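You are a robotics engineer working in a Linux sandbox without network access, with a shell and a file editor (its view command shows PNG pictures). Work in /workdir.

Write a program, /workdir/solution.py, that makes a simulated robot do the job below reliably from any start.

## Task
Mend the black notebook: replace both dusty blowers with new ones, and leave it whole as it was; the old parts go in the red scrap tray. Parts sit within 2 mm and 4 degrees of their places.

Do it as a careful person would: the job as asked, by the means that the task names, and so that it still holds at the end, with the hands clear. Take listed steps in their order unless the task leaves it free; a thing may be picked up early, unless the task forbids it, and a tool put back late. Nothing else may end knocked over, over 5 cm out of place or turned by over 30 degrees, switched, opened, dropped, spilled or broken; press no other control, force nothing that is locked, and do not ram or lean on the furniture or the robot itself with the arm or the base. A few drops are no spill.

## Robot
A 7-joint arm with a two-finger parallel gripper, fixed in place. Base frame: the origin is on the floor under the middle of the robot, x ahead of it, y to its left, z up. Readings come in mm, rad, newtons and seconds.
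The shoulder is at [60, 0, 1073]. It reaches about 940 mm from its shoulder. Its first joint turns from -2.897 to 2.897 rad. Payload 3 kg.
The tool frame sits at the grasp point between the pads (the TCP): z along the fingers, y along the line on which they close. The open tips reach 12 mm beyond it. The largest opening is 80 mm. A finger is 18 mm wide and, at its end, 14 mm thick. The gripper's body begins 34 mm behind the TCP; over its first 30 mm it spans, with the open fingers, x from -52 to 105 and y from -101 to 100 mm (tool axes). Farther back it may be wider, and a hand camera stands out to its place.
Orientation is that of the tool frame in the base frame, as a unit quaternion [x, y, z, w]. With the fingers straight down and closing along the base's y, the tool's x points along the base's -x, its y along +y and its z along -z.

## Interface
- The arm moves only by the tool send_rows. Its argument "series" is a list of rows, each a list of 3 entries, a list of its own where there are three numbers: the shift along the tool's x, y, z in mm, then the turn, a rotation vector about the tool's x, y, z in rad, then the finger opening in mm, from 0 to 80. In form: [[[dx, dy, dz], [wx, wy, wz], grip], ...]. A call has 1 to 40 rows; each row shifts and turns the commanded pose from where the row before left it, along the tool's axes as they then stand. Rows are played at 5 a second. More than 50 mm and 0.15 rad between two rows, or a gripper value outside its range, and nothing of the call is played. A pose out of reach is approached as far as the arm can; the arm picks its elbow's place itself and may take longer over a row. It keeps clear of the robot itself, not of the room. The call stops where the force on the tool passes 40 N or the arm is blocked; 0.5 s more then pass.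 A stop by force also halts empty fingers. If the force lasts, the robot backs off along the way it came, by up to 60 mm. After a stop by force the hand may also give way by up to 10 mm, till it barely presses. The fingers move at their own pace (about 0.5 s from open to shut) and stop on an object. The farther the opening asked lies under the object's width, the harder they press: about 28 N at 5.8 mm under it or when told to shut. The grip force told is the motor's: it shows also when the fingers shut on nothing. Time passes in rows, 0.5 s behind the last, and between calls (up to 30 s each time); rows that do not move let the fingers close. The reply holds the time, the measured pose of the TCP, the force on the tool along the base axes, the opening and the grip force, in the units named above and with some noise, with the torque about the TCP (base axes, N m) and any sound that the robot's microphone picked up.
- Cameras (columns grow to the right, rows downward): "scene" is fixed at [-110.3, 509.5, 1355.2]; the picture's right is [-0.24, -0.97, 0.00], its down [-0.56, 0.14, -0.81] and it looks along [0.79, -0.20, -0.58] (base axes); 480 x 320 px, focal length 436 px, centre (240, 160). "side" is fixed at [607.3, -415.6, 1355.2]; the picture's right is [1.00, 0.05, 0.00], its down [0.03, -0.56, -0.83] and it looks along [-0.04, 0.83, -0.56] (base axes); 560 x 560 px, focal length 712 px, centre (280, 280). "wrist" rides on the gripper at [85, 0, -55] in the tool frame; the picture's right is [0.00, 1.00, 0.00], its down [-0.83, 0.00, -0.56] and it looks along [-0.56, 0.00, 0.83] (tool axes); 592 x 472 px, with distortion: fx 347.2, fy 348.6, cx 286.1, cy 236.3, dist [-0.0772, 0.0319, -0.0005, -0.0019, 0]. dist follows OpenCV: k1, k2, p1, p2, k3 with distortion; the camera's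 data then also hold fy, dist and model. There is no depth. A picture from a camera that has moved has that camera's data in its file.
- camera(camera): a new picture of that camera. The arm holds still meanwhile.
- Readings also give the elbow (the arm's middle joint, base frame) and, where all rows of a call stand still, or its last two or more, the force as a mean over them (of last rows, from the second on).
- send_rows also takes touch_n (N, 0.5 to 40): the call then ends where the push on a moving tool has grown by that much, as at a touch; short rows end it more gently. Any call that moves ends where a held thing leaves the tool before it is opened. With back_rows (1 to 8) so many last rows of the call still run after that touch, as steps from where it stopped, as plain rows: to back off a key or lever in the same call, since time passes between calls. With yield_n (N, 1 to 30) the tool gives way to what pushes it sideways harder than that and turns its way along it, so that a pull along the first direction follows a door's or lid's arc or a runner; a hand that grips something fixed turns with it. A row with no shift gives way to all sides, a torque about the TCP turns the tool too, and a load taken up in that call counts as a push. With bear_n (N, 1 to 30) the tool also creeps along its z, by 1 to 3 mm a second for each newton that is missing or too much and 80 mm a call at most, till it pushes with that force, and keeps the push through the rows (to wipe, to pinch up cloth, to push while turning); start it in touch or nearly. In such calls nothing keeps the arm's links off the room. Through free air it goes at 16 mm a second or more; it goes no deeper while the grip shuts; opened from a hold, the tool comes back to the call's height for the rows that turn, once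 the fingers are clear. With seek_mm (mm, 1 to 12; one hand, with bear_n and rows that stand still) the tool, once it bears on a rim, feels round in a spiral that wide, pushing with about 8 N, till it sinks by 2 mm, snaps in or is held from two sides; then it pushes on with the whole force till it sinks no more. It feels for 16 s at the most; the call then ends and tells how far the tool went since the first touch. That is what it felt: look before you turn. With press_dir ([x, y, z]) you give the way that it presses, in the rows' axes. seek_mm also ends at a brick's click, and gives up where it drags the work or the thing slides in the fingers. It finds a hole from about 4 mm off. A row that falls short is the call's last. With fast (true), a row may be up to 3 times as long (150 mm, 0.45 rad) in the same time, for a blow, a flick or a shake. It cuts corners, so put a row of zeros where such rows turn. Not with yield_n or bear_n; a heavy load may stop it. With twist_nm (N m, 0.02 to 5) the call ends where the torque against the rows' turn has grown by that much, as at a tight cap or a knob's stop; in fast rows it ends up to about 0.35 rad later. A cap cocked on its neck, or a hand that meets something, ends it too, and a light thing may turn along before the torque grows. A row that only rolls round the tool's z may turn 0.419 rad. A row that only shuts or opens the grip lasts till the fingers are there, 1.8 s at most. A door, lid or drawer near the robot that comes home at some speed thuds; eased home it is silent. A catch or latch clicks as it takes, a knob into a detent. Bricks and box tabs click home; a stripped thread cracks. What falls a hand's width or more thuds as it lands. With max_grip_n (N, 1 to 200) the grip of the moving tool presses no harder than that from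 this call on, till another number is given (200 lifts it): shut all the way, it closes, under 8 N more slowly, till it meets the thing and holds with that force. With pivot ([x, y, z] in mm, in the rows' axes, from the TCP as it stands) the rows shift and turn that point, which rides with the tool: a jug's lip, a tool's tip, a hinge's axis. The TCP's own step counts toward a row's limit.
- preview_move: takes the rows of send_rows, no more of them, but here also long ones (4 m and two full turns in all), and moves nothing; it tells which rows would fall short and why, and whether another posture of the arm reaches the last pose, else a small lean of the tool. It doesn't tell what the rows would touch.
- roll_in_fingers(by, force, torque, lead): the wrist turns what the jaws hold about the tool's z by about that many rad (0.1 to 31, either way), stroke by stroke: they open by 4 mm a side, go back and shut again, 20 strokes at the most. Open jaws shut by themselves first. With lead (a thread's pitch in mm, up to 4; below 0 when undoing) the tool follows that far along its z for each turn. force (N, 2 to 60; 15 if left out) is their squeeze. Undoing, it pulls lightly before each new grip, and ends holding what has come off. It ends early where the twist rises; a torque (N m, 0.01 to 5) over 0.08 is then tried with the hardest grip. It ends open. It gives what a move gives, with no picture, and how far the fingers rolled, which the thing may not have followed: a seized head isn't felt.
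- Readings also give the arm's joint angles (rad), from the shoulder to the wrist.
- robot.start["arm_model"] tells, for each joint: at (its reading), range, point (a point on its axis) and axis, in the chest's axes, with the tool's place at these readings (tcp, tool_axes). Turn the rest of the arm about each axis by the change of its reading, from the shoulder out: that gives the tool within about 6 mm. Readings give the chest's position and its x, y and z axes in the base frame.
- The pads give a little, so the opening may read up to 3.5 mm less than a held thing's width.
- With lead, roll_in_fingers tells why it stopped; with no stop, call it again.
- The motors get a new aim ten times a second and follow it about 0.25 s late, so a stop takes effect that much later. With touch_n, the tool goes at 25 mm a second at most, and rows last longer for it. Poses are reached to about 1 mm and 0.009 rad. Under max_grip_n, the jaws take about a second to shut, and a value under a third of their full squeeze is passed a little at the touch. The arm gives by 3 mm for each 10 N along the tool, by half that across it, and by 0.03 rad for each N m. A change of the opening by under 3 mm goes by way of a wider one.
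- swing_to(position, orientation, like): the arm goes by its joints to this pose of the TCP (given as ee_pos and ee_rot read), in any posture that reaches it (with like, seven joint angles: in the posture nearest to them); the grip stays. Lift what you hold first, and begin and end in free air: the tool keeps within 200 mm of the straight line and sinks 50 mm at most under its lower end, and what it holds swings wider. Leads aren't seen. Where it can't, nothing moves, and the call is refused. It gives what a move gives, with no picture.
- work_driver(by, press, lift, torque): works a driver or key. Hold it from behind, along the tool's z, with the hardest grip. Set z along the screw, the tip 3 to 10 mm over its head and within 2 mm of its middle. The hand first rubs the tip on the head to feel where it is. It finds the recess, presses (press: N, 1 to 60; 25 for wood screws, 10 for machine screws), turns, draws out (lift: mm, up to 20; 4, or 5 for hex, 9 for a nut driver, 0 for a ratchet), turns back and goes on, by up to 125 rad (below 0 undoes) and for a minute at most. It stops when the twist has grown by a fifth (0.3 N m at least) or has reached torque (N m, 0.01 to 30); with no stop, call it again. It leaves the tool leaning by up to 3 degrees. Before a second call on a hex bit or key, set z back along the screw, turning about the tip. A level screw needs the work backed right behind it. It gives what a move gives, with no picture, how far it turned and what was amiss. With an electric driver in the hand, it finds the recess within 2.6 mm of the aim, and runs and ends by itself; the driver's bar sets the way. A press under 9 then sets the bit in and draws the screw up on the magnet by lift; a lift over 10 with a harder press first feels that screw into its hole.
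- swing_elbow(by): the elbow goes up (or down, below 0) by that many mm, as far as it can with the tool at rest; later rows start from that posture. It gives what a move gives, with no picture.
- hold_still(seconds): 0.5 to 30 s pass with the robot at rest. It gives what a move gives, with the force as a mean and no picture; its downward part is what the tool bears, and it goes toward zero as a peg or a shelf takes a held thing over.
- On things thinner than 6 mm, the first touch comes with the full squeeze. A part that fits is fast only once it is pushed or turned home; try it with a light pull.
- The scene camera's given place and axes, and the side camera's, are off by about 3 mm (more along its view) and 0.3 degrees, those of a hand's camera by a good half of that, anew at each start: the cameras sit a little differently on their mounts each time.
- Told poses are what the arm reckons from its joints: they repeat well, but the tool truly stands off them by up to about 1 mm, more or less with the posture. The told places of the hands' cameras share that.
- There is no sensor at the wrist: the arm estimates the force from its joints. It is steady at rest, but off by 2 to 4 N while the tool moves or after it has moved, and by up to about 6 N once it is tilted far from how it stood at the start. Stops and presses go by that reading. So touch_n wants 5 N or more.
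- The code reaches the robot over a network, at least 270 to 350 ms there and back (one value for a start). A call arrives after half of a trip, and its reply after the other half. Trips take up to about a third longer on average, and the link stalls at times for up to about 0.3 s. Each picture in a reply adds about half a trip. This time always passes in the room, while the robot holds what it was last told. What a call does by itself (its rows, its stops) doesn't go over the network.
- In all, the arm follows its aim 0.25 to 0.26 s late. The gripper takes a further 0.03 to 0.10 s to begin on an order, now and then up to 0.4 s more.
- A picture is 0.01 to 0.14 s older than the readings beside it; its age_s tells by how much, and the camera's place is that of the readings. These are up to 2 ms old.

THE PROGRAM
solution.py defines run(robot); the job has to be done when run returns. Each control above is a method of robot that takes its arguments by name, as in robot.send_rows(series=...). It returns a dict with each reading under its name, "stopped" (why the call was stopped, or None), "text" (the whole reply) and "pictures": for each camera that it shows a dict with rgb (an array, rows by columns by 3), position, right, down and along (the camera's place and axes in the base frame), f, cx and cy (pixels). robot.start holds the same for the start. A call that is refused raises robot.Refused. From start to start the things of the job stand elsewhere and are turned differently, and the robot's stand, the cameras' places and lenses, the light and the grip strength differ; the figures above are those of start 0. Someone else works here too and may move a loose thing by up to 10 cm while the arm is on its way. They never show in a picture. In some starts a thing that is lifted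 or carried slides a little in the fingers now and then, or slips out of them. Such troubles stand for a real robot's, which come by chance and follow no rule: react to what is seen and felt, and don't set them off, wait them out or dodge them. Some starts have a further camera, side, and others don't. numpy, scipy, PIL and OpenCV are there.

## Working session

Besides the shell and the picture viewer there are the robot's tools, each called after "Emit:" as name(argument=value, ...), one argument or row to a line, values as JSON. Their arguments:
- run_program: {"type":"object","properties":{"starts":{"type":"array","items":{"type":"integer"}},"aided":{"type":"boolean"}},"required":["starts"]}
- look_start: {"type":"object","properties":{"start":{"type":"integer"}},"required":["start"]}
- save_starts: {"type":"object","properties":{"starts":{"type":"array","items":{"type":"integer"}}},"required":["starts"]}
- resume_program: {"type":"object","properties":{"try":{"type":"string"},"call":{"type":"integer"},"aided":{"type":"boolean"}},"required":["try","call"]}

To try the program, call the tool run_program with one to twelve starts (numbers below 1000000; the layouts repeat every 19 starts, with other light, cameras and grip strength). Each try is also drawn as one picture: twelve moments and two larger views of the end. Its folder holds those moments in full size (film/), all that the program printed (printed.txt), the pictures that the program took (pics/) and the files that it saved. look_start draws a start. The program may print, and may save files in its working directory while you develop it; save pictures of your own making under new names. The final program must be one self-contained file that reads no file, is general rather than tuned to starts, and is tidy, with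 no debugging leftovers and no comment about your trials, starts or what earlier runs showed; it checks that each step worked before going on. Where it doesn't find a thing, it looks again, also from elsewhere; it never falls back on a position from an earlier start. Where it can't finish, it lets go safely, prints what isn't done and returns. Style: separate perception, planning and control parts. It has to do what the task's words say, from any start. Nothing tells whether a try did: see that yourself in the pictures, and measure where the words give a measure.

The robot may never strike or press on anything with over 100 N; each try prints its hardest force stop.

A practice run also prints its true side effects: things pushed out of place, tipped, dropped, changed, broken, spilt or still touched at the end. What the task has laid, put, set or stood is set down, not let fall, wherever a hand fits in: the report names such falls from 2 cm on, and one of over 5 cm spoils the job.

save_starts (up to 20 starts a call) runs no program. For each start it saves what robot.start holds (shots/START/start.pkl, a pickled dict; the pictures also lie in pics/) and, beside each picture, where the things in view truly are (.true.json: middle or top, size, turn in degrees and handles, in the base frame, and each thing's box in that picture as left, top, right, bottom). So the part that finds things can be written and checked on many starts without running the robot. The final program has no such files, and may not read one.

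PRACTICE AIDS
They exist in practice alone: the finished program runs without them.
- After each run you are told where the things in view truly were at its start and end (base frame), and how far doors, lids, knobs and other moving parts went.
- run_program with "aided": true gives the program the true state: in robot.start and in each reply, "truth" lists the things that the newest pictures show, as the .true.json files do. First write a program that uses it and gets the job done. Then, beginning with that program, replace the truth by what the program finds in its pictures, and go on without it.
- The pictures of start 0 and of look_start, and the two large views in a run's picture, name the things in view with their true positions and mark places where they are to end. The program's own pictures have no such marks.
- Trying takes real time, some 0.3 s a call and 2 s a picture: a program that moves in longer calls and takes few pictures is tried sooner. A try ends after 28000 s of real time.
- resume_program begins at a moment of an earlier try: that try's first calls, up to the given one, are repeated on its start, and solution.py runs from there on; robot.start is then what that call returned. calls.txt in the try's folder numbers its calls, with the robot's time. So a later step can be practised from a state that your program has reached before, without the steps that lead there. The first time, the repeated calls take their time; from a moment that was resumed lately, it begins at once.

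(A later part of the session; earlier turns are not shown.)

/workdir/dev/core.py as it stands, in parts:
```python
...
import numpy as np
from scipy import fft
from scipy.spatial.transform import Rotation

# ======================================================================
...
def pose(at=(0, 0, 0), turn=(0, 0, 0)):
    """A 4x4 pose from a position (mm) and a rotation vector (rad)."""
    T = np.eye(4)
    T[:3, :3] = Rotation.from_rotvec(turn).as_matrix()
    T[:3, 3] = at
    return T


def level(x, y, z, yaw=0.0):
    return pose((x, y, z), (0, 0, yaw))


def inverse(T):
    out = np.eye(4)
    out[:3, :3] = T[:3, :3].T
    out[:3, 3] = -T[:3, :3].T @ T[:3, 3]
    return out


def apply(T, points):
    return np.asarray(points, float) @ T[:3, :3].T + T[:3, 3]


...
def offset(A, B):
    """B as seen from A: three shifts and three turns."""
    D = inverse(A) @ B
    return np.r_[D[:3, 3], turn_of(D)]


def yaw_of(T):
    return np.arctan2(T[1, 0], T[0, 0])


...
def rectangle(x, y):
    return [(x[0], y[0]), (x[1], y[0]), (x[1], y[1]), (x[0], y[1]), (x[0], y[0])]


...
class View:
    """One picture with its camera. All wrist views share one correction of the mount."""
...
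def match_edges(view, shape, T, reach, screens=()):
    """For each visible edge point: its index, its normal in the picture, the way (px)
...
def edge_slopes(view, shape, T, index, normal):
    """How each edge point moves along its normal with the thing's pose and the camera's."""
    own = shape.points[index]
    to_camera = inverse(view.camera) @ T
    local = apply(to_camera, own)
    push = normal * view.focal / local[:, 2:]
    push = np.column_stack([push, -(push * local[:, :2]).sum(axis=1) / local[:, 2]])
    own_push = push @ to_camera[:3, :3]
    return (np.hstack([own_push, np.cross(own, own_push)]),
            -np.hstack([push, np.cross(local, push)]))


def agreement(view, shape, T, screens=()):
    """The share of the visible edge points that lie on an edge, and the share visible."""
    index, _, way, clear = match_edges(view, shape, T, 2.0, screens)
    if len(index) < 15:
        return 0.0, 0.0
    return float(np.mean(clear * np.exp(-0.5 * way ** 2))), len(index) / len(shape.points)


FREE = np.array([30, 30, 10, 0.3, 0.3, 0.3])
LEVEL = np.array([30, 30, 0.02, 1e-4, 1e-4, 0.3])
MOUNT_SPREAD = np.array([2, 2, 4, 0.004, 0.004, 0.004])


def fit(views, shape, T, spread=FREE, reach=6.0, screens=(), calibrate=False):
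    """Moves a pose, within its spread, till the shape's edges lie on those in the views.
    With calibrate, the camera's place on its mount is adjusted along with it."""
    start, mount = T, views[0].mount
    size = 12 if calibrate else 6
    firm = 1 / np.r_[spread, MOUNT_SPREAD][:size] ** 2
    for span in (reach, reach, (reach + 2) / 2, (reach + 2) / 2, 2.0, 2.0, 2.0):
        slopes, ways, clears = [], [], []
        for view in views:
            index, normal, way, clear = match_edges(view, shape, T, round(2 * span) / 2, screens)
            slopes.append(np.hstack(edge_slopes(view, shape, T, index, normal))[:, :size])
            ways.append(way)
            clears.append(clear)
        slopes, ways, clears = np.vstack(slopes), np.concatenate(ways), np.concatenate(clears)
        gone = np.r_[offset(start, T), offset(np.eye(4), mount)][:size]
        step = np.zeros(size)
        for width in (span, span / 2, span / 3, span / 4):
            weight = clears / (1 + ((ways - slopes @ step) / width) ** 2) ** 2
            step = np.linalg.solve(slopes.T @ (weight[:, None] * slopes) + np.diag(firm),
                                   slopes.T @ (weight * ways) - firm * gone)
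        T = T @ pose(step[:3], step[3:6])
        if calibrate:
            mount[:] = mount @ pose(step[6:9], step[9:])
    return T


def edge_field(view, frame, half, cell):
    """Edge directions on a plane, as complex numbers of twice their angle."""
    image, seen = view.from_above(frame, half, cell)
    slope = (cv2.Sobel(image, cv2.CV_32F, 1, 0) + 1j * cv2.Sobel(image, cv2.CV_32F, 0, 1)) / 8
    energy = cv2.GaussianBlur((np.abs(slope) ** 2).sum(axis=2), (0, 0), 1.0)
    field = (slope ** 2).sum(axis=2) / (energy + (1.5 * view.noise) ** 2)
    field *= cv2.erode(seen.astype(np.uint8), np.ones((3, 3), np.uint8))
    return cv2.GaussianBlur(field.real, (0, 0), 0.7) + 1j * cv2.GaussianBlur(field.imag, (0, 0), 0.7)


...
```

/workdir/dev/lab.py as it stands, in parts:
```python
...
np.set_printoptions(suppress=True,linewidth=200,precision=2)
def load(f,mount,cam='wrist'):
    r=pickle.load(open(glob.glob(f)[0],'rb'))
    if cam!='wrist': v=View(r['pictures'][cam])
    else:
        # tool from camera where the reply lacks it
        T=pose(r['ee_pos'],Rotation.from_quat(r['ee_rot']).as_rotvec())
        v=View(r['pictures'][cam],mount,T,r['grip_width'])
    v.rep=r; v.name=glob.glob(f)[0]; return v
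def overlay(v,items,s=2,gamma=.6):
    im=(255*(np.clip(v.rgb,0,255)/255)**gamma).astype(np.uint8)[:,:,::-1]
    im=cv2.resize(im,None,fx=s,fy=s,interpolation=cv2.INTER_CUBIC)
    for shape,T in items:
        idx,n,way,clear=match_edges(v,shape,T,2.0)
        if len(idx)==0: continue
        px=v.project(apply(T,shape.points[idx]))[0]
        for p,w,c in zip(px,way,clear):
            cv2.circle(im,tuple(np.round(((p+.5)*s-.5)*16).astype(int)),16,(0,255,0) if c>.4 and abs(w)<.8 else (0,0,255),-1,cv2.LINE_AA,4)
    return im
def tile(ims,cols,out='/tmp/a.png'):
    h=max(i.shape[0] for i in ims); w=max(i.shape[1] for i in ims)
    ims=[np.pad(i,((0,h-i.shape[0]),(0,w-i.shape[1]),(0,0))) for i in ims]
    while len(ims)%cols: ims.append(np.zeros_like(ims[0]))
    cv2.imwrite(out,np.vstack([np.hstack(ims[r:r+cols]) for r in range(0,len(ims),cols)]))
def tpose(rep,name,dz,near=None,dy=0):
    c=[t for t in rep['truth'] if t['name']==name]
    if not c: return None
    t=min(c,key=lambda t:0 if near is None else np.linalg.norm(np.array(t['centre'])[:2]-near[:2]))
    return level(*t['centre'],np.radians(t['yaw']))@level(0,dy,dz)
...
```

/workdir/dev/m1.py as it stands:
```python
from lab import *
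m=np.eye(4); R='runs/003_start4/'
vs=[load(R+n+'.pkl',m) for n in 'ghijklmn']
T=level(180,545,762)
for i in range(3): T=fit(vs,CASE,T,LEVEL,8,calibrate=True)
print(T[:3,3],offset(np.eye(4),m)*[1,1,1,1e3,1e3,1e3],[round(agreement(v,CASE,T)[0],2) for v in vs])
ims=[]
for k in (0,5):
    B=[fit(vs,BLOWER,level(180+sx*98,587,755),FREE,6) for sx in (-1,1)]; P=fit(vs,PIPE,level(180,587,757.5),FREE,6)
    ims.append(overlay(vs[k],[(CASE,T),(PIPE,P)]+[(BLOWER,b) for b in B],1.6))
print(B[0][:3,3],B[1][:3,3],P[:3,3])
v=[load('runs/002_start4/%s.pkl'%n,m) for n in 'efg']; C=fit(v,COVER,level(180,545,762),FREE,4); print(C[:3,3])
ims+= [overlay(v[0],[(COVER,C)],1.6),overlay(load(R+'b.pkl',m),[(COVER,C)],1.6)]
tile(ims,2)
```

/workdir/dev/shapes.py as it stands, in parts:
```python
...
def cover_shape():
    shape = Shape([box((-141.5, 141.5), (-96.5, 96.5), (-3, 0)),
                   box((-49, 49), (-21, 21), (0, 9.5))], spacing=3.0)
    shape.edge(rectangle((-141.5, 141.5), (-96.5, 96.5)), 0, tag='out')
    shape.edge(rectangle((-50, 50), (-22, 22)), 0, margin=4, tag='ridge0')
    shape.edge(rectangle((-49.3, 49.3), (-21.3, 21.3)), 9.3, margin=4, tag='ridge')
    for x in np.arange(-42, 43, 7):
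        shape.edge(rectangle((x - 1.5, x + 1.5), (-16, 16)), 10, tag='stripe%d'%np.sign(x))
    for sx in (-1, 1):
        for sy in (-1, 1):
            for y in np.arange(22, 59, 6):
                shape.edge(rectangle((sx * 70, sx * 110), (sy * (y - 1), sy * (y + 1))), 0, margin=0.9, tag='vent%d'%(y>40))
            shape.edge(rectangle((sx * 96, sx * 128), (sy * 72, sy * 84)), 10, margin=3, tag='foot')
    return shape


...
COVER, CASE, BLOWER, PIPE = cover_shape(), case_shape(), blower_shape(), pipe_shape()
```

```bash
cd /workdir && cat start0/pics/000_wrist.json; python3 - <<'E'
import pickle,glob
r=pickle.load(open('runs/003_start4/g.pkl','rb'))
print(r.keys()); print(r['text']); p=r['pictures']['wrist']; print({k:v for k,v in p.items() if k!='rgb'})
for t in r['truth']: print(t)
r=pickle.load(open('shots/0/start.pkl','rb'))
print(r.keys()); print(r['text'][:3000])
for c,p in r['pictures'].items(): print(c,{k:v for k,v in p.items() if k!='rgb'})
E
ls runs/008_start0 | head -80; head -30 runs/008_start0/printed.txt
```

```text
{"position": [304.6, 129.3, 1135.0], "right": [-0.0021, 1.0, -0.0007], "down": [0.8271, 0.0022, 0.5621], "along": [0.5621, 0.0006, -0.8271], "f": 347.2, "cx": 286.1, "cy": 236.3, "fy": 348.6, "dist": [-0.0772, 0.0319, -0.0005, -0.0019, 0], "model": "radial", "age_s": 0.044}dict_keys(['stopped', 'text', 'taken', 'truth', 'pictures'])
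taken
{'position': array([179.9, 450.7, 956.1]), 'right': array([-1.e+00,  3.e-03,  5.e-04]), 'down': array([0.0028, 0.831 , 0.5563]), 'along': array([ 0.0012,  0.5563, -0.831 ]), 'f': 347.2, 'cx': 286.1, 'cy': 236.3, 'fy': 348.6, 'dist': array([-0.0772,  0.0319, -0.0005, -0.0019,  0.    ]), 'model': 'radial', 'age_s': 0.099}
{'name': 'new blower', 'centre': [420.0, 605.0, 744.0], 'size': [54.0, 54.0, 11.0], 'yaw': 0.0, 'tilt': 0, 'foot_top_z': [739.0, 750.0]}
{'name': 'new blower', 'centre': [520.0, 605.0, 744.0], 'size': [54.0, 54.0, 11.0], 'yaw': 0.0, 'tilt': 0, 'foot_top_z': [739.0, 750.0]}
{'name': 'heat pipe', 'centre': [180.0, 601.0, 751.0], 'size': [253.0, 62.0, 14.0], 'yaw': 0.0, 'tilt': 0, 'foot_top_z': [744.0, 758.0]}
{'name': 'bottom cover', 'centre': [-151.0, 525.0, 726.0], 'size': [283.0, 193.0, 13.0], 'yaw': 0.0, 'tilt': 0, 'foot_top_z': [720.0, 733.0]}
{'name': 'dusty blower', 'centre': [82.0, 587.0, 750.0], 'size': [54.0, 54.0, 11.0], 'yaw': 0.0, 'tilt': 0, 'foot_top_z': [744.0, 755.0]}
{'name': 'dusty blower', 'centre': [278.0, 587.0, 750.0], 'size': [54.0, 54.0, 11.0], 'yaw': 0.0, 'tilt': 0, 'foot_top_z': [744.0, 755.0]}
{'name': 'scrap', 'top': [470.0, 470.0, 738.0], 'size': [184.0, 119.0], 'yaw': 0.0}
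{'name': 'black notebook', 'centre': [180.0, 548.0, 748.0], 'size': [290.0, 206.0, 28.0], 'yaw': 0.0, 'tilt': 0, 'foot_top_z': [734.0, 762.0]}
{'name': 'blue work board', 'centre': [295.0, 535.0, 729.0], 'size': [580.0, 290.0, 19.0], 'yaw': 0.0, 'tilt': 0, 'foot_top_z': [720.0, 739.0]}
{'name': 'notebook leaflet', 'centre': [180.0, 800.0, 857.0], 'size': [420.0, 193.0, 265.0], 'yaw': 0.0, 'tilt': 0, 'foot_top_z': [724.0, 989.0]}
{'name': 'red scrap tray', 'centre': [470.0, 470.0, 746.0], 'size': [190.0, 125.0, 24.0], 'yaw': 0.0, 'tilt': 0, 'foot_top_z': [734.0, 758.0]}
{'name': 'computer mouse', 'centre': [459.0, 804.0, 741.0], 'size': [60.0, 103.0, 35.0], 'yaw': -4.0, 'tilt': 0, 'foot_top_z': [724.0, 759.0]}
dict_keys(['stopped', 'text', 'clock', 'ee_pos', 'ee_rot', 'contact_force', 'moment', 'grip_width', 'gripper_force', 'joint angles', 'elbow', 'chest position', 'chest axes', 'pictures', 'arm_model'])
clock: 0.0
ee_pos: [390.1, 129.3, 1079.9]
ee_rot: [-0.001, 1.0, -0.001, 0.0]
contact_force: [0.0, 0.0, 0.0]
moment: [0.0, 0.0, 0.0]
grip_width: 80.0
gripper_force: 0.1
joint angles: [0.4, -0.616, -0.024, 2.635, -0.016, 1.124, 0.386]
elbow: [-46.1, -46.8, 1378.0]
chest position: [0.0, 0.1, 1073.1]
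chest axes: [[1.0, 0.0004, 0.0], [-0.0004, 1.0, 0.0], [0.0, 0.0, 1.0]]
scene {'position': array([-110.3,  509.5, 1355.2]), 'right': array([-0.2409, -0.9706,  0.    ]), 'down': array([-0.5624,  0.1396, -0.815 ]), 'along': array([ 0.791 , -0.1963, -0.5795]), 'f': 436.5, 'cx': 240.0, 'cy': 160.0, 'age_s': 0.122}
wrist {'position': array([ 304.6,  129.3, 1135. ]), 'right': array([-2.1e-03,  1.0e+00, -7.0e-04]), 'down': array([0.8271, 0.0022, 0.5621]), 'along': array([ 5.621e-01,  6.000e-04, -8.271e-01]), 'f': 347.2, 'cx': 286.1, 'cy': 236.3, 'fy': 348.6, 'dist': array([-0.0772,  0.0319, -0.0005, -0.0019,  0.    ]), 'model': 'radial', 'age_s': 0.044}
side {'position': array([ 607.3, -415.6, 1355.2]), 'right': array([0.999 , 0.0452, 0.    ]), 'down': array([ 0.0254, -0.561 , -0.8274]), 'along': array([-0.0374,  0.8266, -0.5616]), 'f': 712.2, 'cx': 280.0, 'cy': 280.0, 'age_s': 0.097}
01_over.pkl
02_table.pkl
03_nbS.pkl
04_see_bot.pkl
05_close_bot.pkl
06_grip_bot.pkl
07_lift_bot.pkl
08_carried_bot.pkl
09_over_bot.pkl
10_put_bot.pkl
11_inS.pkl
12_inH.pkl
13_see_hea.pkl
14_close_hea.pkl
15_grip_hea.pkl
16_lift_hea.pkl
17_carried_hea.pkl
18_over_hea.pkl
19_put_hea.pkl
20_see_dus.pkl
21_close_dus.pkl
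22_grip_dus.pkl
23_lift_dus.pkl
24_tray.pkl
25_carried_dus.pkl
26_over_dus.pkl
27_put_dus.pkl
28_see_dus.pkl
29_close_dus.pkl
30_grip_dus.pkl
31_lift_dus.pkl
32_tray.pkl
33_carried_dus.pkl
34_over_dus.pkl
35_put_dus.pkl
36_see_new.pkl
37_close_new.pkl
38_grip_new.pkl
39_lift_new.pkl
40_carried_new.pkl
41_over_new.pkl
42_put_new.pkl
43_see_new.pkl
44_close_new.pkl
45_grip_new.pkl
46_lift_new.pkl
47_carried_new.pkl
48_over_new.pkl
49_put_new.pkl
50_see_hea.pkl
51_see_hea.pkl
52_close_hea.pkl
53_grip_hea.pkl
54_lift_hea.pkl
55_carried_hea.pkl
56_over_hea.pkl
57_put_hea.pkl
58_see_bot.pkl
59_close_bot.pkl
60_grip_bot.pkl
61_lift_bot.pkl
62_carried_bot.pkl
63_over_bot.pkl
64_put_bot.pkl
65_end.pkl
calls.txt
film
film.png
pics
printed.txt
solution.py
L 1 over [ 59.8 -19.7 980.2] 80.0 new [240  61 744] 0/0; new [340  60 744] 0/0; bot [  0   0 765] 0/0; bla [  1   4 748] 0/0; blu [116 -10 729] 0/0; red [291 -74 746] 0/0
L 2 table [-399.7  -28.9  980.1] 80.0 new [240  61 744] 0/0; new [340  60 744] 0/0; bot [  0   0 765] 0/0
L 3 nbS [  0.6 -19.9 899.5] 80.0 new [240  61 744] 0/0; new [340  60 744] 0/0; bot [  0   0 765] 0/0; bla [  1   4 748] 0/0; blu [116 -10 729] 0/0; red [291 -74 746] 0/0
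L 4 see_bot [  0.8   0.8 880.9] 60.0 new [240  61 744] 0/0; new [340  60 744] 0/0; bot [  0   0 765] 0/0; bla [  1   4 748] 0/0; blu [116 -10 729] 0/0; red [291 -74 746] 0/0
L 5 close_bot [  0.7   0.8 797.4] 60.0 new [240  61 744] 0/0; new [340  60 744] 0/0; bot [  0   0 765] 0/0; bla [  1   4 748] 0/0; blu [116 -10 729] 0/0; red [291 -74 746] 0/0
grip 43.7 28.3 [0.12, -0.65, 1.07] [512.8 400.  775.5] [0.8 0.  0.5] [-2.  1. -0.]
L 6 grip_bot [  0.6   0.6 775.5] 43.7 new [240  61 744] 0/0; new [340  60 744] 0/0; bot [  1   1 765] 0/0; bla [  1   4 748] 0/0; blu [116 -10 729] 0/0; red [291 -74 746] 0/0
    heard: pop
L 7 lift_bot [  1.1   0.9 800.4] 43.7 new [240  61 744] 0/0; new [340  60 744] 0/0; bot [  1   1 790] 0/0; bla [  1   4 748] 0/0; blu [116 -10 729] 0/0; red [291 -74 746] 0/0
L 8 carried_bot [-438.7  -43.1  800.8] 43.7 new [240  61 744] 0/0; new [340  60 744] 0/0; bot [-439  -43  790] 0/0; bla [  1   4 748] 0/0
L 9 over_bot [-439.   -43.9  748.7] 43.7 new [240  61 744] 0/0; new [340  60 744] 0/0; bot [-439  -43  739] 0/0; bla [  1   4 748] 0/0
go [169.1 679.3 728. ] -> [170.9 680.1 736.6] [1.8 0.8 0. ] [ 1.  2. -2.] stopped in r [0.5, -0.8, 0.9] 43.7 27.7
grip 59.8 0.0 [-0.15, -0.33, 0.5] [170.9 680.  736.7] [1.8 0.7 0.1] [-2.  1. -2.]
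L 10 put_bot [-438.2  -44.1  879.4] 59.8 new [240  61 744] 0/0; new [340  60 744] 0/0; bot [-440  -42  726] 0/0
L 11 inS [  1.1   1.2 879.3] 79.8 new [240  61 744] 0/0; new [340  60 744] 0/0; hea [  1  56 751] 0/0; bot [-440  -42  726] 0/0; dus [-98  42 750] 0/0; dus [ 98  42 750] 0/0; bla [  1   4 748] 0/0; blu [116 -10 729] 0/0; red [291 -74 746] 0/0
L 12 inH [-18.5  11.5 869.6] 79.8 new [240  61 744] 0/0; new [340  60 744] 0/0; hea [  1  56 751] 0/0; bot [-440  -42  726] 0/0; dus [-98  42 750] 0/0; dus [ 98  42 750] 0/0; bla [  1   4 748] 0/0; blu [116 -10 729] 0/0; red [291 -74 746] 0/0
L 13 see_hea [  1.1  43.6 839.4] 45.8 new [240  61 744] 0/0; new [340  60 744] 0/0; hea [  1  56 751] 0/0; bot [-440  -42  726] 0/0; dus [-98  42 750] 0/0; dus [ 98  42 750] 0/0; bla [  1   4 748] 0/0; blu [116 -10 729] 0/0; red [291 -74 746] 0/0
L 14 close_hea [  2.3  43.6 783.7] 45.8 new [240  61 744] 0/0; new [340  60 744] 0/0; hea [  1  56 751] 0/0; bot [-440  -42  726] 0/0; dus [-98  42 750] 0/0; dus [ 98  42 750] 0/0; bla [  1   4 748] 0/0; blu [116 -10 729] 0/0; red [291 -74 746] 0/0
grip 33.6 28.0 [-1.12, -2.54, 0.52] [543.6 428.1 760.9] [ 1.5 -1.  -1.1] [-3. -3. -3.]
L 15 grip_hea [  2.5  42.2 760.9] 33.6 new [240  61 744] 0/0; new [340  60 744] 0/0; hea [  0  57 751] 0/0; bot [-440  -42  726] 0/0; dus [-98  42 750] 0/0; dus [ 98  42 750] 0/0; bla [  1   4 748] 0/0; blu [116 -10 729] 0/0; red [291 -74 746] 0/0
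    heard: pop
L 16 lift_hea [  2.4  42.9 799.2] 33.6 new [240  61 744] 0/0; new [340  60 744] 0/0; hea [  1  57 789] 0/0; bot [-440  -42  726] 0/0; dus [-98  42 750] 0/0; dus [ 99  42 750] 0/0; bla [  1   4 748] 0/0; blu [116 -10 729] 0/0; red [291 -74 746] 0/0
L 17 carried_hea [-243.   -43.3  799. ] 33.6 new [240  61 744] 0/0; new [340  60 744] 0/0; hea [-228  -40  790] -90/0; bot [-440  -42  726] 0/0; dus [-98  42 750] 0/0; bla [  1   4 748] 0/0; blu [116 -10 729] 0/0
L 18 over_hea [-243.5  -42.8  748.4] 33.6 new [240  61 744] 0/0; new [340  60 744] 0/0; hea [-228  -40  738] -90/0; bot [-440  -42  726] 0/0; bla [  1   4 748] 0/0; blu [116 -10 729] 0/0
go [306.9 541.4 729. ] -> [309.5 542.2 736.9] [2.6 0.8 0. ] [-1. -3. -1.] stopped in r [-2.0, 0.4, 1.2] 33.6 28.2
grip 45.5 0.0 [-0.75, -0.12, 0.15] [309.6 542.1 736.9] [2.7 0.7 0. ] [-1. -3. -1.]
L 19 put_hea [-243.   -43.6  850.3] 45.5 new [240  61 744] 0/0; new [340  60 744] 0/0; hea [-229  -40  726] -90/4; bot [-440  -42  726] 0/0; dus [-98  42 750] 0/0; bla [  1   4 748] 0/0; blu [116 -10 729] 0/0
L 20 see_dus [-96.6  43.7 809.7] 62.6 new [240  61 744] 0/0; new [340  60 744] 0/0; hea [-229  -40  726] -90/4; bot [-440  -42  726] 0/0; dus [-98  42 750] 0/0; bla [  1   4 748] 0/0; blu [116 -10 729] 0/0; red [291 -74 746] 0/0
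L 21 close_dus [-96.5  44.2 783.2] 62.6 new [240  61 744] 0/0; new [340  60 744] 0/0; hea [-229  -40  726] -90/4; bot [-440  -42  726] 0/0; dus [-98  42 750] 0/0; bla [  1   4 748] 0/0; blu [116 -10 729] 0/0; red [291 -74 746] 0/0
grip 52.9 28.1 [-0.5, -2.93, 0.77] [474.5 498.3 761. ] [ 1.5 -0.7  0. ] [-3.  3. -2.]
```

View /workdir/start0/pics/000_scene.png

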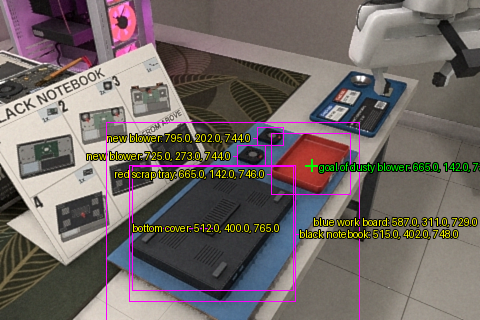

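```bash
cd /workdir && python3 - <<'E'
import re
s=open('dev/lab.py').read()
old=s[s.index('def load('):s.index('def overlay')]
new='''_tm={}
def toldmount(i):
    if i not in _tm:
        r=pickle.load(open(D+'/../shots/%d/start.pkl'%i,'rb'))
        T=pose(r['ee_pos'],Rotation.from_quat(r['ee_rot']).as_rotvec())
        _tm[i]=inverse(T)@View(r['pictures']['wrist']).told
    return _tm[i]
def load(f,mount,cam='wrist',opening=None):
    import re
    f=glob.glob(f)[0]
    r=pickle.load(open(f,'rb'))
    if cam!='wrist': v=View(r['pictures'][cam])
    else:
        i=int(re.search(r'start(\\d+)',f).group(1))
        T=View(r['pictures'][cam]).told@inverse(toldmount(i))
        if opening is None:
            opening=80
            m=re.search(r'/(\\d\\d)_[a-zA-Z_]+.pkl',f)
            if m:
                for l in open(os.path.dirname(f)+'/printed.txt'):
                    if l.startswith('L %d '%int(m.group(1))): opening=float(l.split(']')[1].split()[0])
        v=View(r['pictures'][cam],mount,T,opening)
    v.rep=r; v.name=f; return v
'''
open('dev/lab.py','w').write(s.replace(old,new))
E
cd /workdir && python3 - <<'E'
import sys; sys.path.insert(0,'dev')
from lab import *
for i in range(19):
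    M=toldmount(i); r=pickle.load(open('shots/%d/start.pkl'%i,'rb')); p=r['pictures']['wrist']
    print(i,M[:3,3],np.degrees(offset(toldmount(0),M)[3:]),p['f'],p['fy'],p['cx'],p['cy'],p['dist']*100,p['rgb'].shape)
E
PYTHONPATH=dev python3 dev/m1.py
```

```text
0 [ 85.5    0.06 -55.1 ] [0. 0. 0.] 347.2 348.6 286.1 236.3 [-7.72  3.19 -0.05 -0.19  0.  ] (472, 592, 3)
1 [ 85.6   -0.33 -54.9 ] [-0.02 -0.08 -0.06] 347.2 348.6 286.1 236.3 [-7.72  3.19 -0.05 -0.19  0.  ] (472, 592, 3)
2 [ 85.5  -0.4 -55. ] [ 0.1  -0.09  0.05] 347.2 348.6 286.1 236.3 [-7.72  3.19 -0.05 -0.19  0.  ] (472, 592, 3)
3 [ 84.8    0.37 -55.2 ] [ 0.07 -0.14 -0.04] 347.2 348.6 286.1 236.3 [-7.72  3.19 -0.05 -0.19  0.  ] (472, 592, 3)
4 [ 84.4   0.2 -54.9] [-0.08 -0.02 -0.04] 347.2 348.6 286.1 236.3 [-7.72  3.19 -0.05 -0.19  0.  ] (472, 592, 3)
5 [ 85.2   0.9 -55.4] [ 0.03 -0.06  0.16] 347.2 348.6 286.1 236.3 [-7.72  3.19 -0.05 -0.19  0.  ] (472, 592, 3)
6 [ 84.7    0.47 -55.3 ] [-0.1  -0.12  0.03] 347.2 348.6 286.1 236.3 [-7.72  3.19 -0.05 -0.19  0.  ] (472, 592, 3)
7 [ 85.2  -0.4 -55.4] [ 0.   -0.16  0.04] 347.2 348.6 286.1 236.3 [-7.72  3.19 -0.05 -0.19  0.  ] (472, 592, 3)
8 [ 84.29  -0.01 -54.87] [ 0.07 -0.08  0.02] 347.2 348.6 286.1 236.3 [-7.72  3.19 -0.05 -0.19  0.  ] (472, 592, 3)
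9 [ 84.3  -0.2 -55.2] [-0.04 -0.12  0.01] 347.2 348.6 286.1 236.3 [-7.72  3.19 -0.05 -0.19  0.  ] (472, 592, 3)
10 [ 85.5   -0.04 -54.8 ] [ 0.05 -0.04  0.02] 347.2 348.6 286.1 236.3 [-7.72  3.19 -0.05 -0.19  0.  ] (472, 592, 3)
11 [ 85.71   0.33 -54.83] [-0.02 -0.06 -0.12] 347.2 348.6 286.1 236.3 [-7.72  3.19 -0.05 -0.19  0.  ] (472, 592, 3)
12 [ 85.5  -0.3 -55.4] [-0.03 -0.04 -0.03] 347.2 348.6 286.1 236.3 [-7.72  3.19 -0.05 -0.19  0.  ] (472, 592, 3)
13 [ 84.6  -0.3 -55.4] [ 0.05 -0.06 -0.13] 347.2 348.6 286.1 236.3 [-7.72  3.19 -0.05 -0.19  0.  ] (472, 592, 3)
14 [ 84.2  -0.5 -55.5] [-0.03 -0.04 -0.08] 347.2 348.6 286.1 236.3 [-7.72  3.19 -0.05 -0.19  0.  ] (472, 592, 3)
15 [ 85.6   -0.29 -55.2 ] [-0.02 -0.19  0.04] 347.2 348.6 286.1 236.3 [-7.72  3.19 -0.05 -0.19  0.  ] (472, 592, 3)
16 [ 84.9   -0.87 -55.1 ] [-0.08  0.02 -0.09] 347.2 348.6 286.1 236.3 [-7.72  3.19 -0.05 -0.19  0.  ] (472, 592, 3)
17 [ 84.9   -0.43 -55.1 ] [-0.01 -0.1   0.06] 347.2 348.6 286.1 236.3 [-7.72  3.19 -0.05 -0.19  0.  ] (472, 592, 3)
18 [ 85.8   0.  -55.2] [-0.01 -0.05 -0.04] 347.2 348.6 286.1 236.3 [-7.72  3.19 -0.05 -0.19  0.  ] (472, 592, 3)Traceback (most recent call last):
  File "/workdir/dev/m1.py", line 1, in <module>
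    from lab import *
  File "/workdir/dev/lab.py", line 3, in <module>
    exec(open(D+'/core.py').read()); exec(open(D+'/shapes.py').read())
    ~~~~^^^^^^^^^^^^^^^^^^^^^^^^^^^
  File "<string>", line 1, in <module>
ModuleNotFoundError: No module named 'cv2'
```

```bash
cd /workdir && time python3 dev/m1.py
```

```text
[180.71 543.11 762.  ] [-2.35  1.12 -4.78  4.78  5.62  1.45] [0.49, 0.41, 0.44, 0.5, 0.39, 0.38, 0.35, 0.4]
[ 83.29 587.44 755.68] [278.61 587.08 755.31] [181.24 587.7  756.91]
[181.26 545.56 761.33]
real	0m2.593s
user	0m2.615s
sys	0m0.135s
```

View /tmp/a.png

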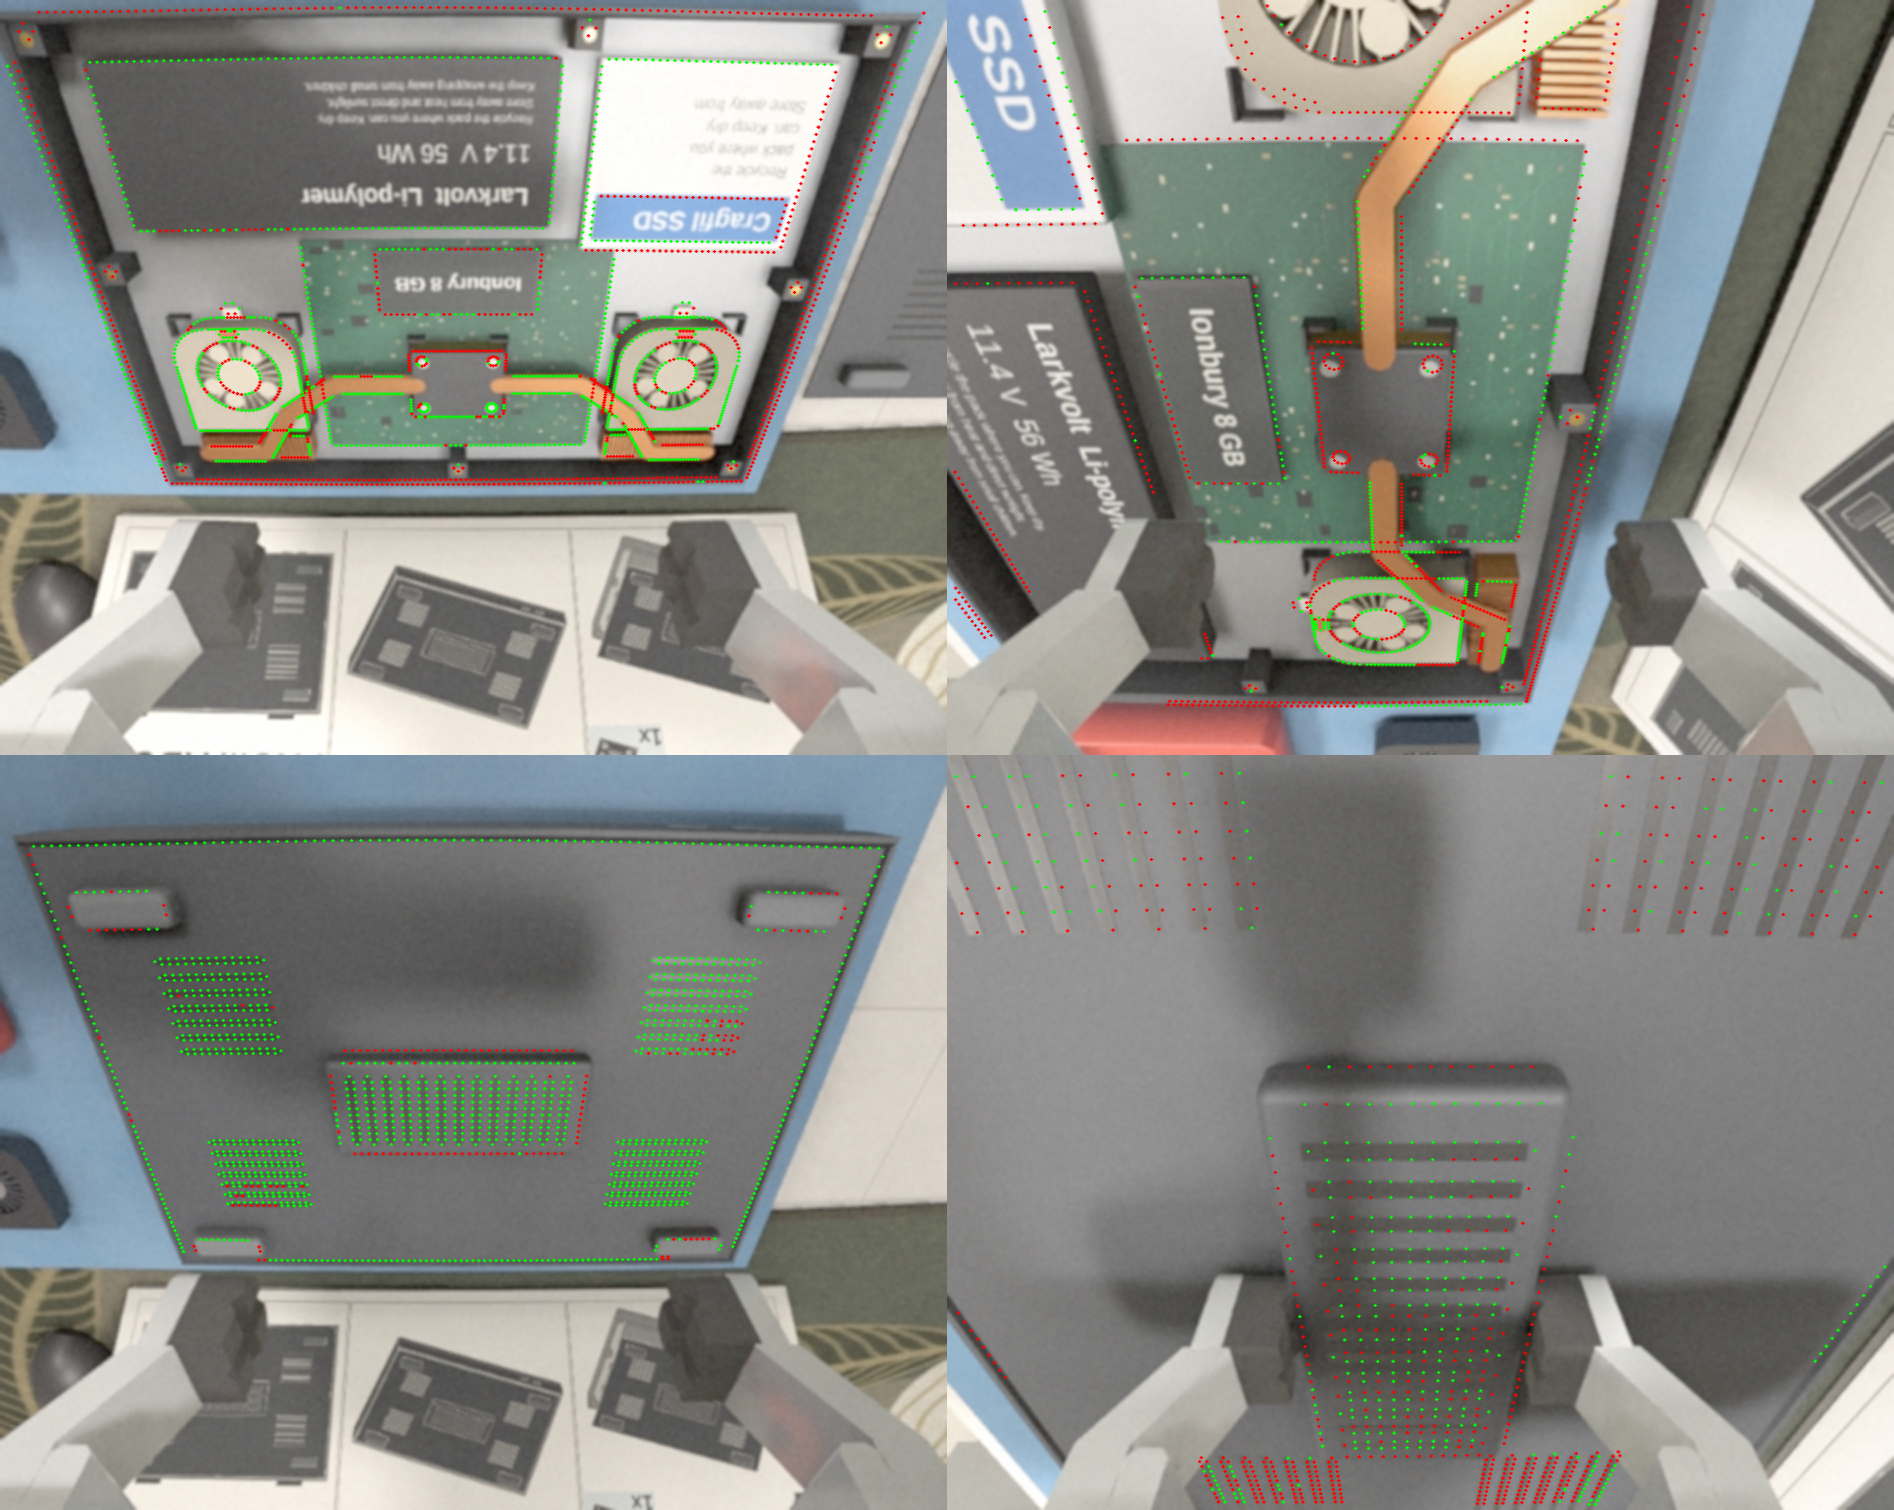

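```bash
cd /workdir && cat >> dev/lab.py <<'E'
def G(n,tag): return 'runs/008_start%d/%s*.pkl'%(n,tag)
MM=np.array([1,1,1,1e3,1e3,1e3])
def refine(shape,obs,reach=2.0,only=None,zfirm=3,show=True):
    """moves each tag's points sideways and up to fit the observations; keeps totals in shape.moved"""
    tags=np.array(shape.tags); rows={}
    if not hasattr(shape,'moved'): shape.moved={}
    for v,T,scr in obs:
        idx,n,way,clear=match_edges(v,shape,T,reach,scr)
        if len(idx)==0: continue
        J=edge_slopes(v,shape,T,idx,n)[0][:,:3]
        left=np.cross([0,0,1],shape.tangents[idx])
        A=np.c_[(J*left).sum(1),J[:,2]]
        for t in set(tags[idx]):
            m=tags[idx]==t; rows.setdefault(t,[]).append(np.c_[A[m],way[m],clear[m]])
    for t in sorted(rows):
        M=np.vstack(rows[t]); A,b,c=M[:,:2],M[:,2],M[:,3]; x=np.zeros(2)
        for w in (3,2,1,.7,.7):
            W=c/(1+((b-A@x)/w)**2)**2; x=np.linalg.solve(A.T@(W[:,None]*A)+np.diag([.01,zfirm]),A.T@(W*b))
        if only is None or only(t):
            m=tags==t; shape.points[m]+=x[0]*np.cross([0,0,1],shape.tangents[m])+[0,0,x[1]]
            shape.moved[t]=shape.moved.get(t,0)+x
            x0=shape.moved[t]
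        else: x0=x
        if show: print('%s L%+.2f z%+.2f q%.2f'%(t,x0[0],x0[1],np.mean(c*np.exp(-.5*(b-A@x)**2))),end=' | ')
    if show: print()
E
cat > dev/m2.py <<'E'
from lab import *
sets={}
m=np.eye(4); sets[4]=(m,[load('runs/002_start4/%s.pkl'%n,m) for n in 'efg']+[load('runs/003_start4/a.pkl',m,opening=60)])
for n in (0,2,3,5,8,10):
    m=np.eye(4); sets[n]=(m,[load(G(n,t),m) for t in ('01','03','04','05')])
Ts={}
for n,(m,vs) in sets.items():
    T0=tpose(vs[1].rep,'bottom cover',0); T0[2,3]=762; T=T0
    T=fit(vs[:3],COVER,T,LEVEL,5,calibrate=True)
    for i in range(2): T=fit(vs,COVER,T,LEVEL,3,calibrate=True)
    Ts[n]=T
    print(n,offset(T0,T)*MM,offset(np.eye(4),m)*MM,[round(agreement(v,COVER,T)[0],2) for v in vs])
for it in range(3):
    refine(COVER,[(v,Ts[n],()) for n,(m,vs) in sets.items() for v in vs],show=it==2)
    for n,(m,vs) in sets.items(): Ts[n]=fit(vs,COVER,Ts[n],LEVEL,2,calibrate=True)
for n,(m,vs) in sets.items():
    T0=tpose(vs[1].rep,'bottom cover',0); T0[2,3]=762
    print(n,offset(T0,Ts[n])*MM,offset(np.eye(4),m)*MM,[round(agreement(v,COVER,Ts[n])[0],2) for v in vs])
    print('     ',[list(np.round(offset(Ts[n],fit([v],COVER,Ts[n],FREE,2))[:3],1).tolist()) for v in vs])
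tile([overlay(v,[(COVER,Ts[0])],1.6) for v in sets[0][1]],2)
E
time python3 dev/m2.py
```

```text
4 [ 1.03  0.5  -0.   -0.05 -0.01  3.37] [-1.6   0.8  -5.82  2.    3.25 -3.59] [0.87, 0.84, 0.81, 0.81]
0 [-1.14  0.08 -0.   -0.06  0.03  4.99] [ 0.7   1.61 -2.29 -0.77  2.4  -2.97] [0.79, 0.84, 0.67, 0.71]
2 [-0.07 -1.09 -0.   -0.02  0.01  4.56] [  1.43  -0.21  -1.87  -3.56  -0.19 -10.76] [0.67, 0.71, 0.45, 0.5]
3 [ 0.5  -0.5   0.   -0.06  0.03  6.41] [-0.68 -0.93  1.45 -2.86  4.78 -3.07] [0.67, 0.7, 0.5, 0.5]
5 [-1.18  0.11 -0.    0.01  0.09  0.82] [ 0.53  0.31  0.14  0.68  3.79 -2.98] [0.61, 0.59, 0.81, 0.8]
8 [ 1.53 -1.14  0.    0.    0.08  5.31] [-0.54 -2.62 -0.97 -0.79  0.06 -4.2 ] [0.73, 0.74, 0.74, 0.8]
10 [ 0.5  -1.08  0.   -0.04 -0.05 32.83] [ -2.25   0.74   5.06   2.41  17.77 -24.75] [0.47, 0.71, 0.79, 0.85]
foot.0 L-0.34 z-0.64 q0.65 | foot.1 L+0.10 z-0.55 q0.47 | foot.2 L+0.35 z-1.46 q0.63 | foot.3 L-0.24 z-1.50 q0.46 | out.0 L+0.03 z+0.03 q0.82 | out.1 L+0.44 z+0.62 q0.83 | out.2 L+0.06 z-0.09 q0.78 | out.3 L-0.09 z-0.16 q0.64 | ridge.0 L-0.16 z-0.10 q0.67 | ridge.1 L-0.50 z+1.47 q0.47 | ridge.2 L-1.24 z-4.19 q0.61 | ridge.3 L-0.36 z+0.34 q0.55 | ridge0.0 L+0.10 z+1.57 q0.77 | ridge0.1 L+0.33 z-0.03 q0.54 | ridge0.3 L+0.66 z-0.41 q0.41 | stripe-1.0 L-0.02 z+0.08 q0.47 | stripe-1.1 L-0.12 z+0.10 q0.80 | stripe-1.2 L-0.12 z-0.10 q0.55 | stripe-1.3 L-0.12 z+0.05 q0.81 | stripe0.0 L-0.16 z+0.34 q0.43 | stripe0.1 L-0.13 z+0.13 q0.86 | stripe0.2 L-0.11 z-0.01 q0.50 | stripe0.3 L-0.13 z-0.04 q0.83 | stripe1.0 L+0.01 z-0.01 q0.46 | stripe1.1 L-0.16 z+0.05 q0.72 | stripe1.2 L-0.13 z+0.03 q0.57 | stripe1.3 L-0.09 z-0.09 q0.73 | vent0.0 L-0.00 z-0.17 q0.73 | vent0.1 L+0.03 z+0.13 q0.40 | vent0.2 L-0.01 z+0.21 q0.74 | vent0.3 L-0.02 z-0.16 q0.39 | vent1.0 L+0.00 z-0.24 q0.79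 | vent1.1 L-0.04 z+0.19 q0.44 | vent1.2 L-0.03 z+0.17 q0.77 | vent1.3 L-0.03 z-0.05 q0.42 | 
4 [ 1.11  0.5  -0.   -0.03 -0.11  0.58] [-1.32  0.9  -5.81  2.41  1.48 -1.46] [0.91, 0.84, 0.81, 0.82]
      [[-0.0, -0.0, 0.0], [-0.0, -0.0, 0.1], [-0.1, -0.0, -0.1], [0.1, 0.0, 0.0]]
0 [-1.16  0.1  -0.   -0.12  0.04  4.07] [ 0.71  1.66 -2.24 -0.47  2.25 -2.04] [0.81, 0.87, 0.7, 0.71]
      [[-0.0, 0.1, -0.3], [0.0, -0.0, 0.1], [-0.1, -0.1, 0.1], [0.3, 0.0, 0.1]]
2 [-0.22 -0.95 -0.   -0.09 -0.04  3.66] [ 1.11 -0.01 -1.74 -3.16  0.51 -9.33] [0.72, 0.76, 0.47, 0.5]
      [[-0.2, 0.1, -0.4], [0.0, -0.1, 0.1], [-0.1, -0.1, -0.1], [0.1, 0.0, 0.1]]
3 [ 0.43 -0.44  0.   -0.12  0.1   6.23] [-0.7  -0.85  1.48 -2.84  5.04 -2.69] [0.69, 0.75, 0.51, 0.5]
      [[-0.0, 0.1, -0.3], [-0.1, -0.0, 0.1], [-0.1, -0.2, -0.2], [0.2, -0.0, 0.1]]
5 [-1.25  0.12 -0.   -0.01  0.23  1.54] [ 0.36  0.4   0.17  0.75  4.74 -3.5 ] [0.61, 0.59, 0.83, 0.81]
      [[0.1, 0.0, -0.0], [0.1, 0.1, -0.3], [0.0, -0.0, 0.1], [0.1, -0.0, 0.0]]
8 [ 1.5  -1.08  0.    0.01  0.2   4.87] [-0.73 -2.5  -0.9  -0.47  0.66 -3.62] [0.76, 0.79, 0.77, 0.81]
      [[0.1, 0.1, -0.2], [-0.2, 0.0, -0.0], [0.3, -0.1, -0.2], [-0.2, 0.0, 0.1]]
10 [ 0.61 -1.12  0.   -0.1  -0.08 34.55] [ -2.34   0.62   5.03   1.93  18.85 -26.07] [0.48, 0.78, 0.81, 0.87]
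      [[-0.2, 0.2, -0.3], [0.2, -0.0, 0.0], [-0.0, 0.0, 0.0], [0.0, -0.0, 0.0]]
real	0m11.046s
user	0m10.949s
sys	0m0.232s
```

```bash
cd /workdir && python3 - <<'E'
s=open('dev/core.py').read()
a=s.index('FREE = np.array'); b=s.index('def edge_field')
s=s[:a]+'''FREE = np.array([30, 30, 10, 0.3, 0.3, 0.3])
LEVEL = np.array([30, 30, 0.02, 1e-4, 1e-4, 0.3])
MOUNT_SPREAD = np.array([2, 2, 4, 0.004, 0.004, 0.004])


def fit(views, shape, T, spread=FREE, reach=6.0, screens=()):
    """Moves a pose, within its spread, till the shape's edges lie on those in the views."""
    start, firm = T, 1 / spread ** 2
    for span in (reach, reach, (reach + 2) / 2, (reach + 2) / 2, 2.0, 2.0, 2.0):
        slopes, ways, clears = [], [], []
        for view in views:
            index, normal, way, clear = match_edges(view, shape, T, round(2 * span) / 2, screens)
            slopes.append(edge_slopes(view, shape, T, index, normal))
            ways.append(way)
            clears.append(clear)
        slopes, ways, clears = np.vstack(slopes), np.concatenate(ways), np.concatenate(clears)
        gone, step = offset(start, T), np.zeros(6)
        for width in (span, span / 2, span / 3, span / 4):
            weight = clears / (1 + ((ways - slopes @ step) / width) ** 2) ** 2
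            step = np.linalg.solve(slopes.T @ (weight[:, None] * slopes) + np.diag(firm),
                                   slopes.T @ (weight * ways) - firm * gone)
        T = T @ pose(step[:3], step[3:])
    return T


def solve_mount(views, poses, height=None):
    """The correction of the wrist camera's mount under which all views put one level
    thing in the same place; also that place, and the largest misfit in mm."""
    spots = np.array(rectangle((-90, 90), (-50, 50))[:4]) @ np.eye(2, 3)
    seen = [apply(inverse(view.camera) @ T, spots) for view, T in zip(views, poses)]

    def misfits(x):
        mount, place = pose(x[:3], x[3:6]), level(*x[6:])
        return np.ravel([apply(view.told @ mount, own) - apply(place, spots)
                         for view, own in zip(views, seen)])

    def costs(x):
        return np.r_[misfits(x) / 0.5, x[:6] / MOUNT_SPREAD,
                     0 if height is None else (x[8] - height) / 0.05]

    x = least_squares(costs, np.r_[np.zeros(6), poses[0][:3, 3], yaw_of(poses[0])],
                      x_scale=[1, 1, 1, 0.01, 0.01, 0.01, 1, 1, 1, 0.01]).x
    return pose(x[:3], x[3:6]), level(*x[6:]), np.abs(misfits(x)).max()


'''+s[b:]
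s=s.replace('from scipy import fft\n','from scipy import fft\nfrom scipy.optimize import least_squares\n')
s=s.replace('''"""How each edge point moves along its normal with the thing's pose and the camera's."""''','''"""How each edge point moves along its normal as the thing shifts and turns."""''')
s=s.replace('''    return (np.hstack([own_push, np.cross(own, own_push)]),
            -np.hstack([push, np.cross(local, push)]))''','''    return np.hstack([own_push, np.cross(own, own_push)])''')
open('dev/core.py','w').write(s)
s=open('dev/lab.py').read().replace('idx,n)[0][:,:3]','idx,n)[:,:3]'); open('dev/lab.py','w').write(s)
s=open('dev/shapes.py').read()
s=s.replace("(x - 1.5, x + 1.5)","(x - 1.6, x + 1.6)")
open('dev/shapes.py','w').write(s)
E
cat > dev/m2.py <<'E'
from lab import *
sets={}
m=np.eye(4); sets[4]=(m,[load('runs/002_start4/%s.pkl'%n,m) for n in 'efg']+[load('runs/003_start4/a.pkl',m,opening=60)])
for n in (0,2,3,5,8,10):
    m=np.eye(4); sets[n]=(m,[load(G(n,t),m) for t in ('01','03','04','05')])
out={}
for n,(m,vs) in sets.items():
    T0=tpose(vs[1].rep,'bottom cover',0); T0[2,3]=762
    Ps=[]
    for v in vs:
        c=[fit([v],COVER,T0@level(dx,dy,dz),FREE,5) for dx,dy,dz in [(0,0,0),(3,0,0),(-3,0,0),(0,3,0),(0,-3,0),(0,0,4),(0,0,-4)]]
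        Ps.append(max(c,key=lambda T:agreement(v,COVER,T)[0]))
    print(n,[round(agreement(v,COVER,T)[0],2) for v,T in zip(vs,Ps)],[tpose(v.rep,'bottom cover',0)[:2,3].tolist() for v in vs])
    M,T,e=solve_mount(vs,Ps,762); out[n]=M
    print('   ',offset(T0,T)*MM,offset(np.eye(4),M)*MM,e)
pickle.dump(out,open('dev/mounts.pkl','wb'))
E
time python3 dev/m2.py
```

```text
4 [0.74, 0.75, 0.65, 0.5] [[180.0, 545.0], [180.0, 545.0], [180.0, 545.0], [180.0, 545.0]]
    [-1.16  1.71 -0.    0.    0.   14.97] [ -0.35   1.48  -4.09   4.14   7.75 -14.36] 2.4691235416458994
0 [0.8, 0.84, 0.68, 0.59] [[512.0, 400.0], [512.0, 400.0], [512.0, 400.0], [512.0, 400.0]]
    [-0.64  0.31 -0.    0.    0.   -0.89] [ 0.52  3.28 -2.2   5.1   0.26  0.97] 1.3359736870843903
2 [0.72, 0.73, 0.62, 0.73] [[495.0, -80.0], [495.0, -80.0], [495.0, -80.0], [495.0, -80.0]]
    [ 1.94 -1.69  0.    0.    0.   -0.54] [-1.82 -1.52 -1.7  -4.46  1.81 -3.35] 2.718940809073956
3 [0.79, 0.84, 0.68, 0.77] [[371.0, 329.0], [371.0, 329.0], [371.0, 329.0], [371.0, 329.0]]
    [-0.15  0.35  0.    0.    0.    2.6 ] [-3.27 -0.18  1.67 -2.59  2.6   0.31] 0.7911204767957543
5 [0.89, 0.9, 0.72, 0.8] [[130.0, 545.0], [130.0, 545.0], [130.0, 545.0], [130.0, 545.0]]
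    [0.11 1.53 0.   0.   0.   1.06] [-0.77 -1.06 -0.04 -1.99  3.81 -2.25] 1.7043287664539548
8 [0.86, 0.7, 0.78, 0.66] [[445.0, -30.0], [445.0, -30.0], [445.0, -30.0], [445.0, -30.0]]
    [ 0.84 -0.49 -0.    0.    0.    5.42] [-1.2   0.08  0.09  6.29 -1.86 -6.6 ] 3.897409093026681
10 [0.74, 0.89, 0.79, 0.7] [[130.0, 495.0], [130.0, 495.0], [130.0, 495.0], [130.0, 495.0]]
    [-0.77 -1.02  0.    0.    0.    3.23] [-0.22 -0.55  4.8  -3.81  3.46  1.36] 1.5276464536498793
real	0m11.159s
user	0m11.082s
sys	0m0.219s
```

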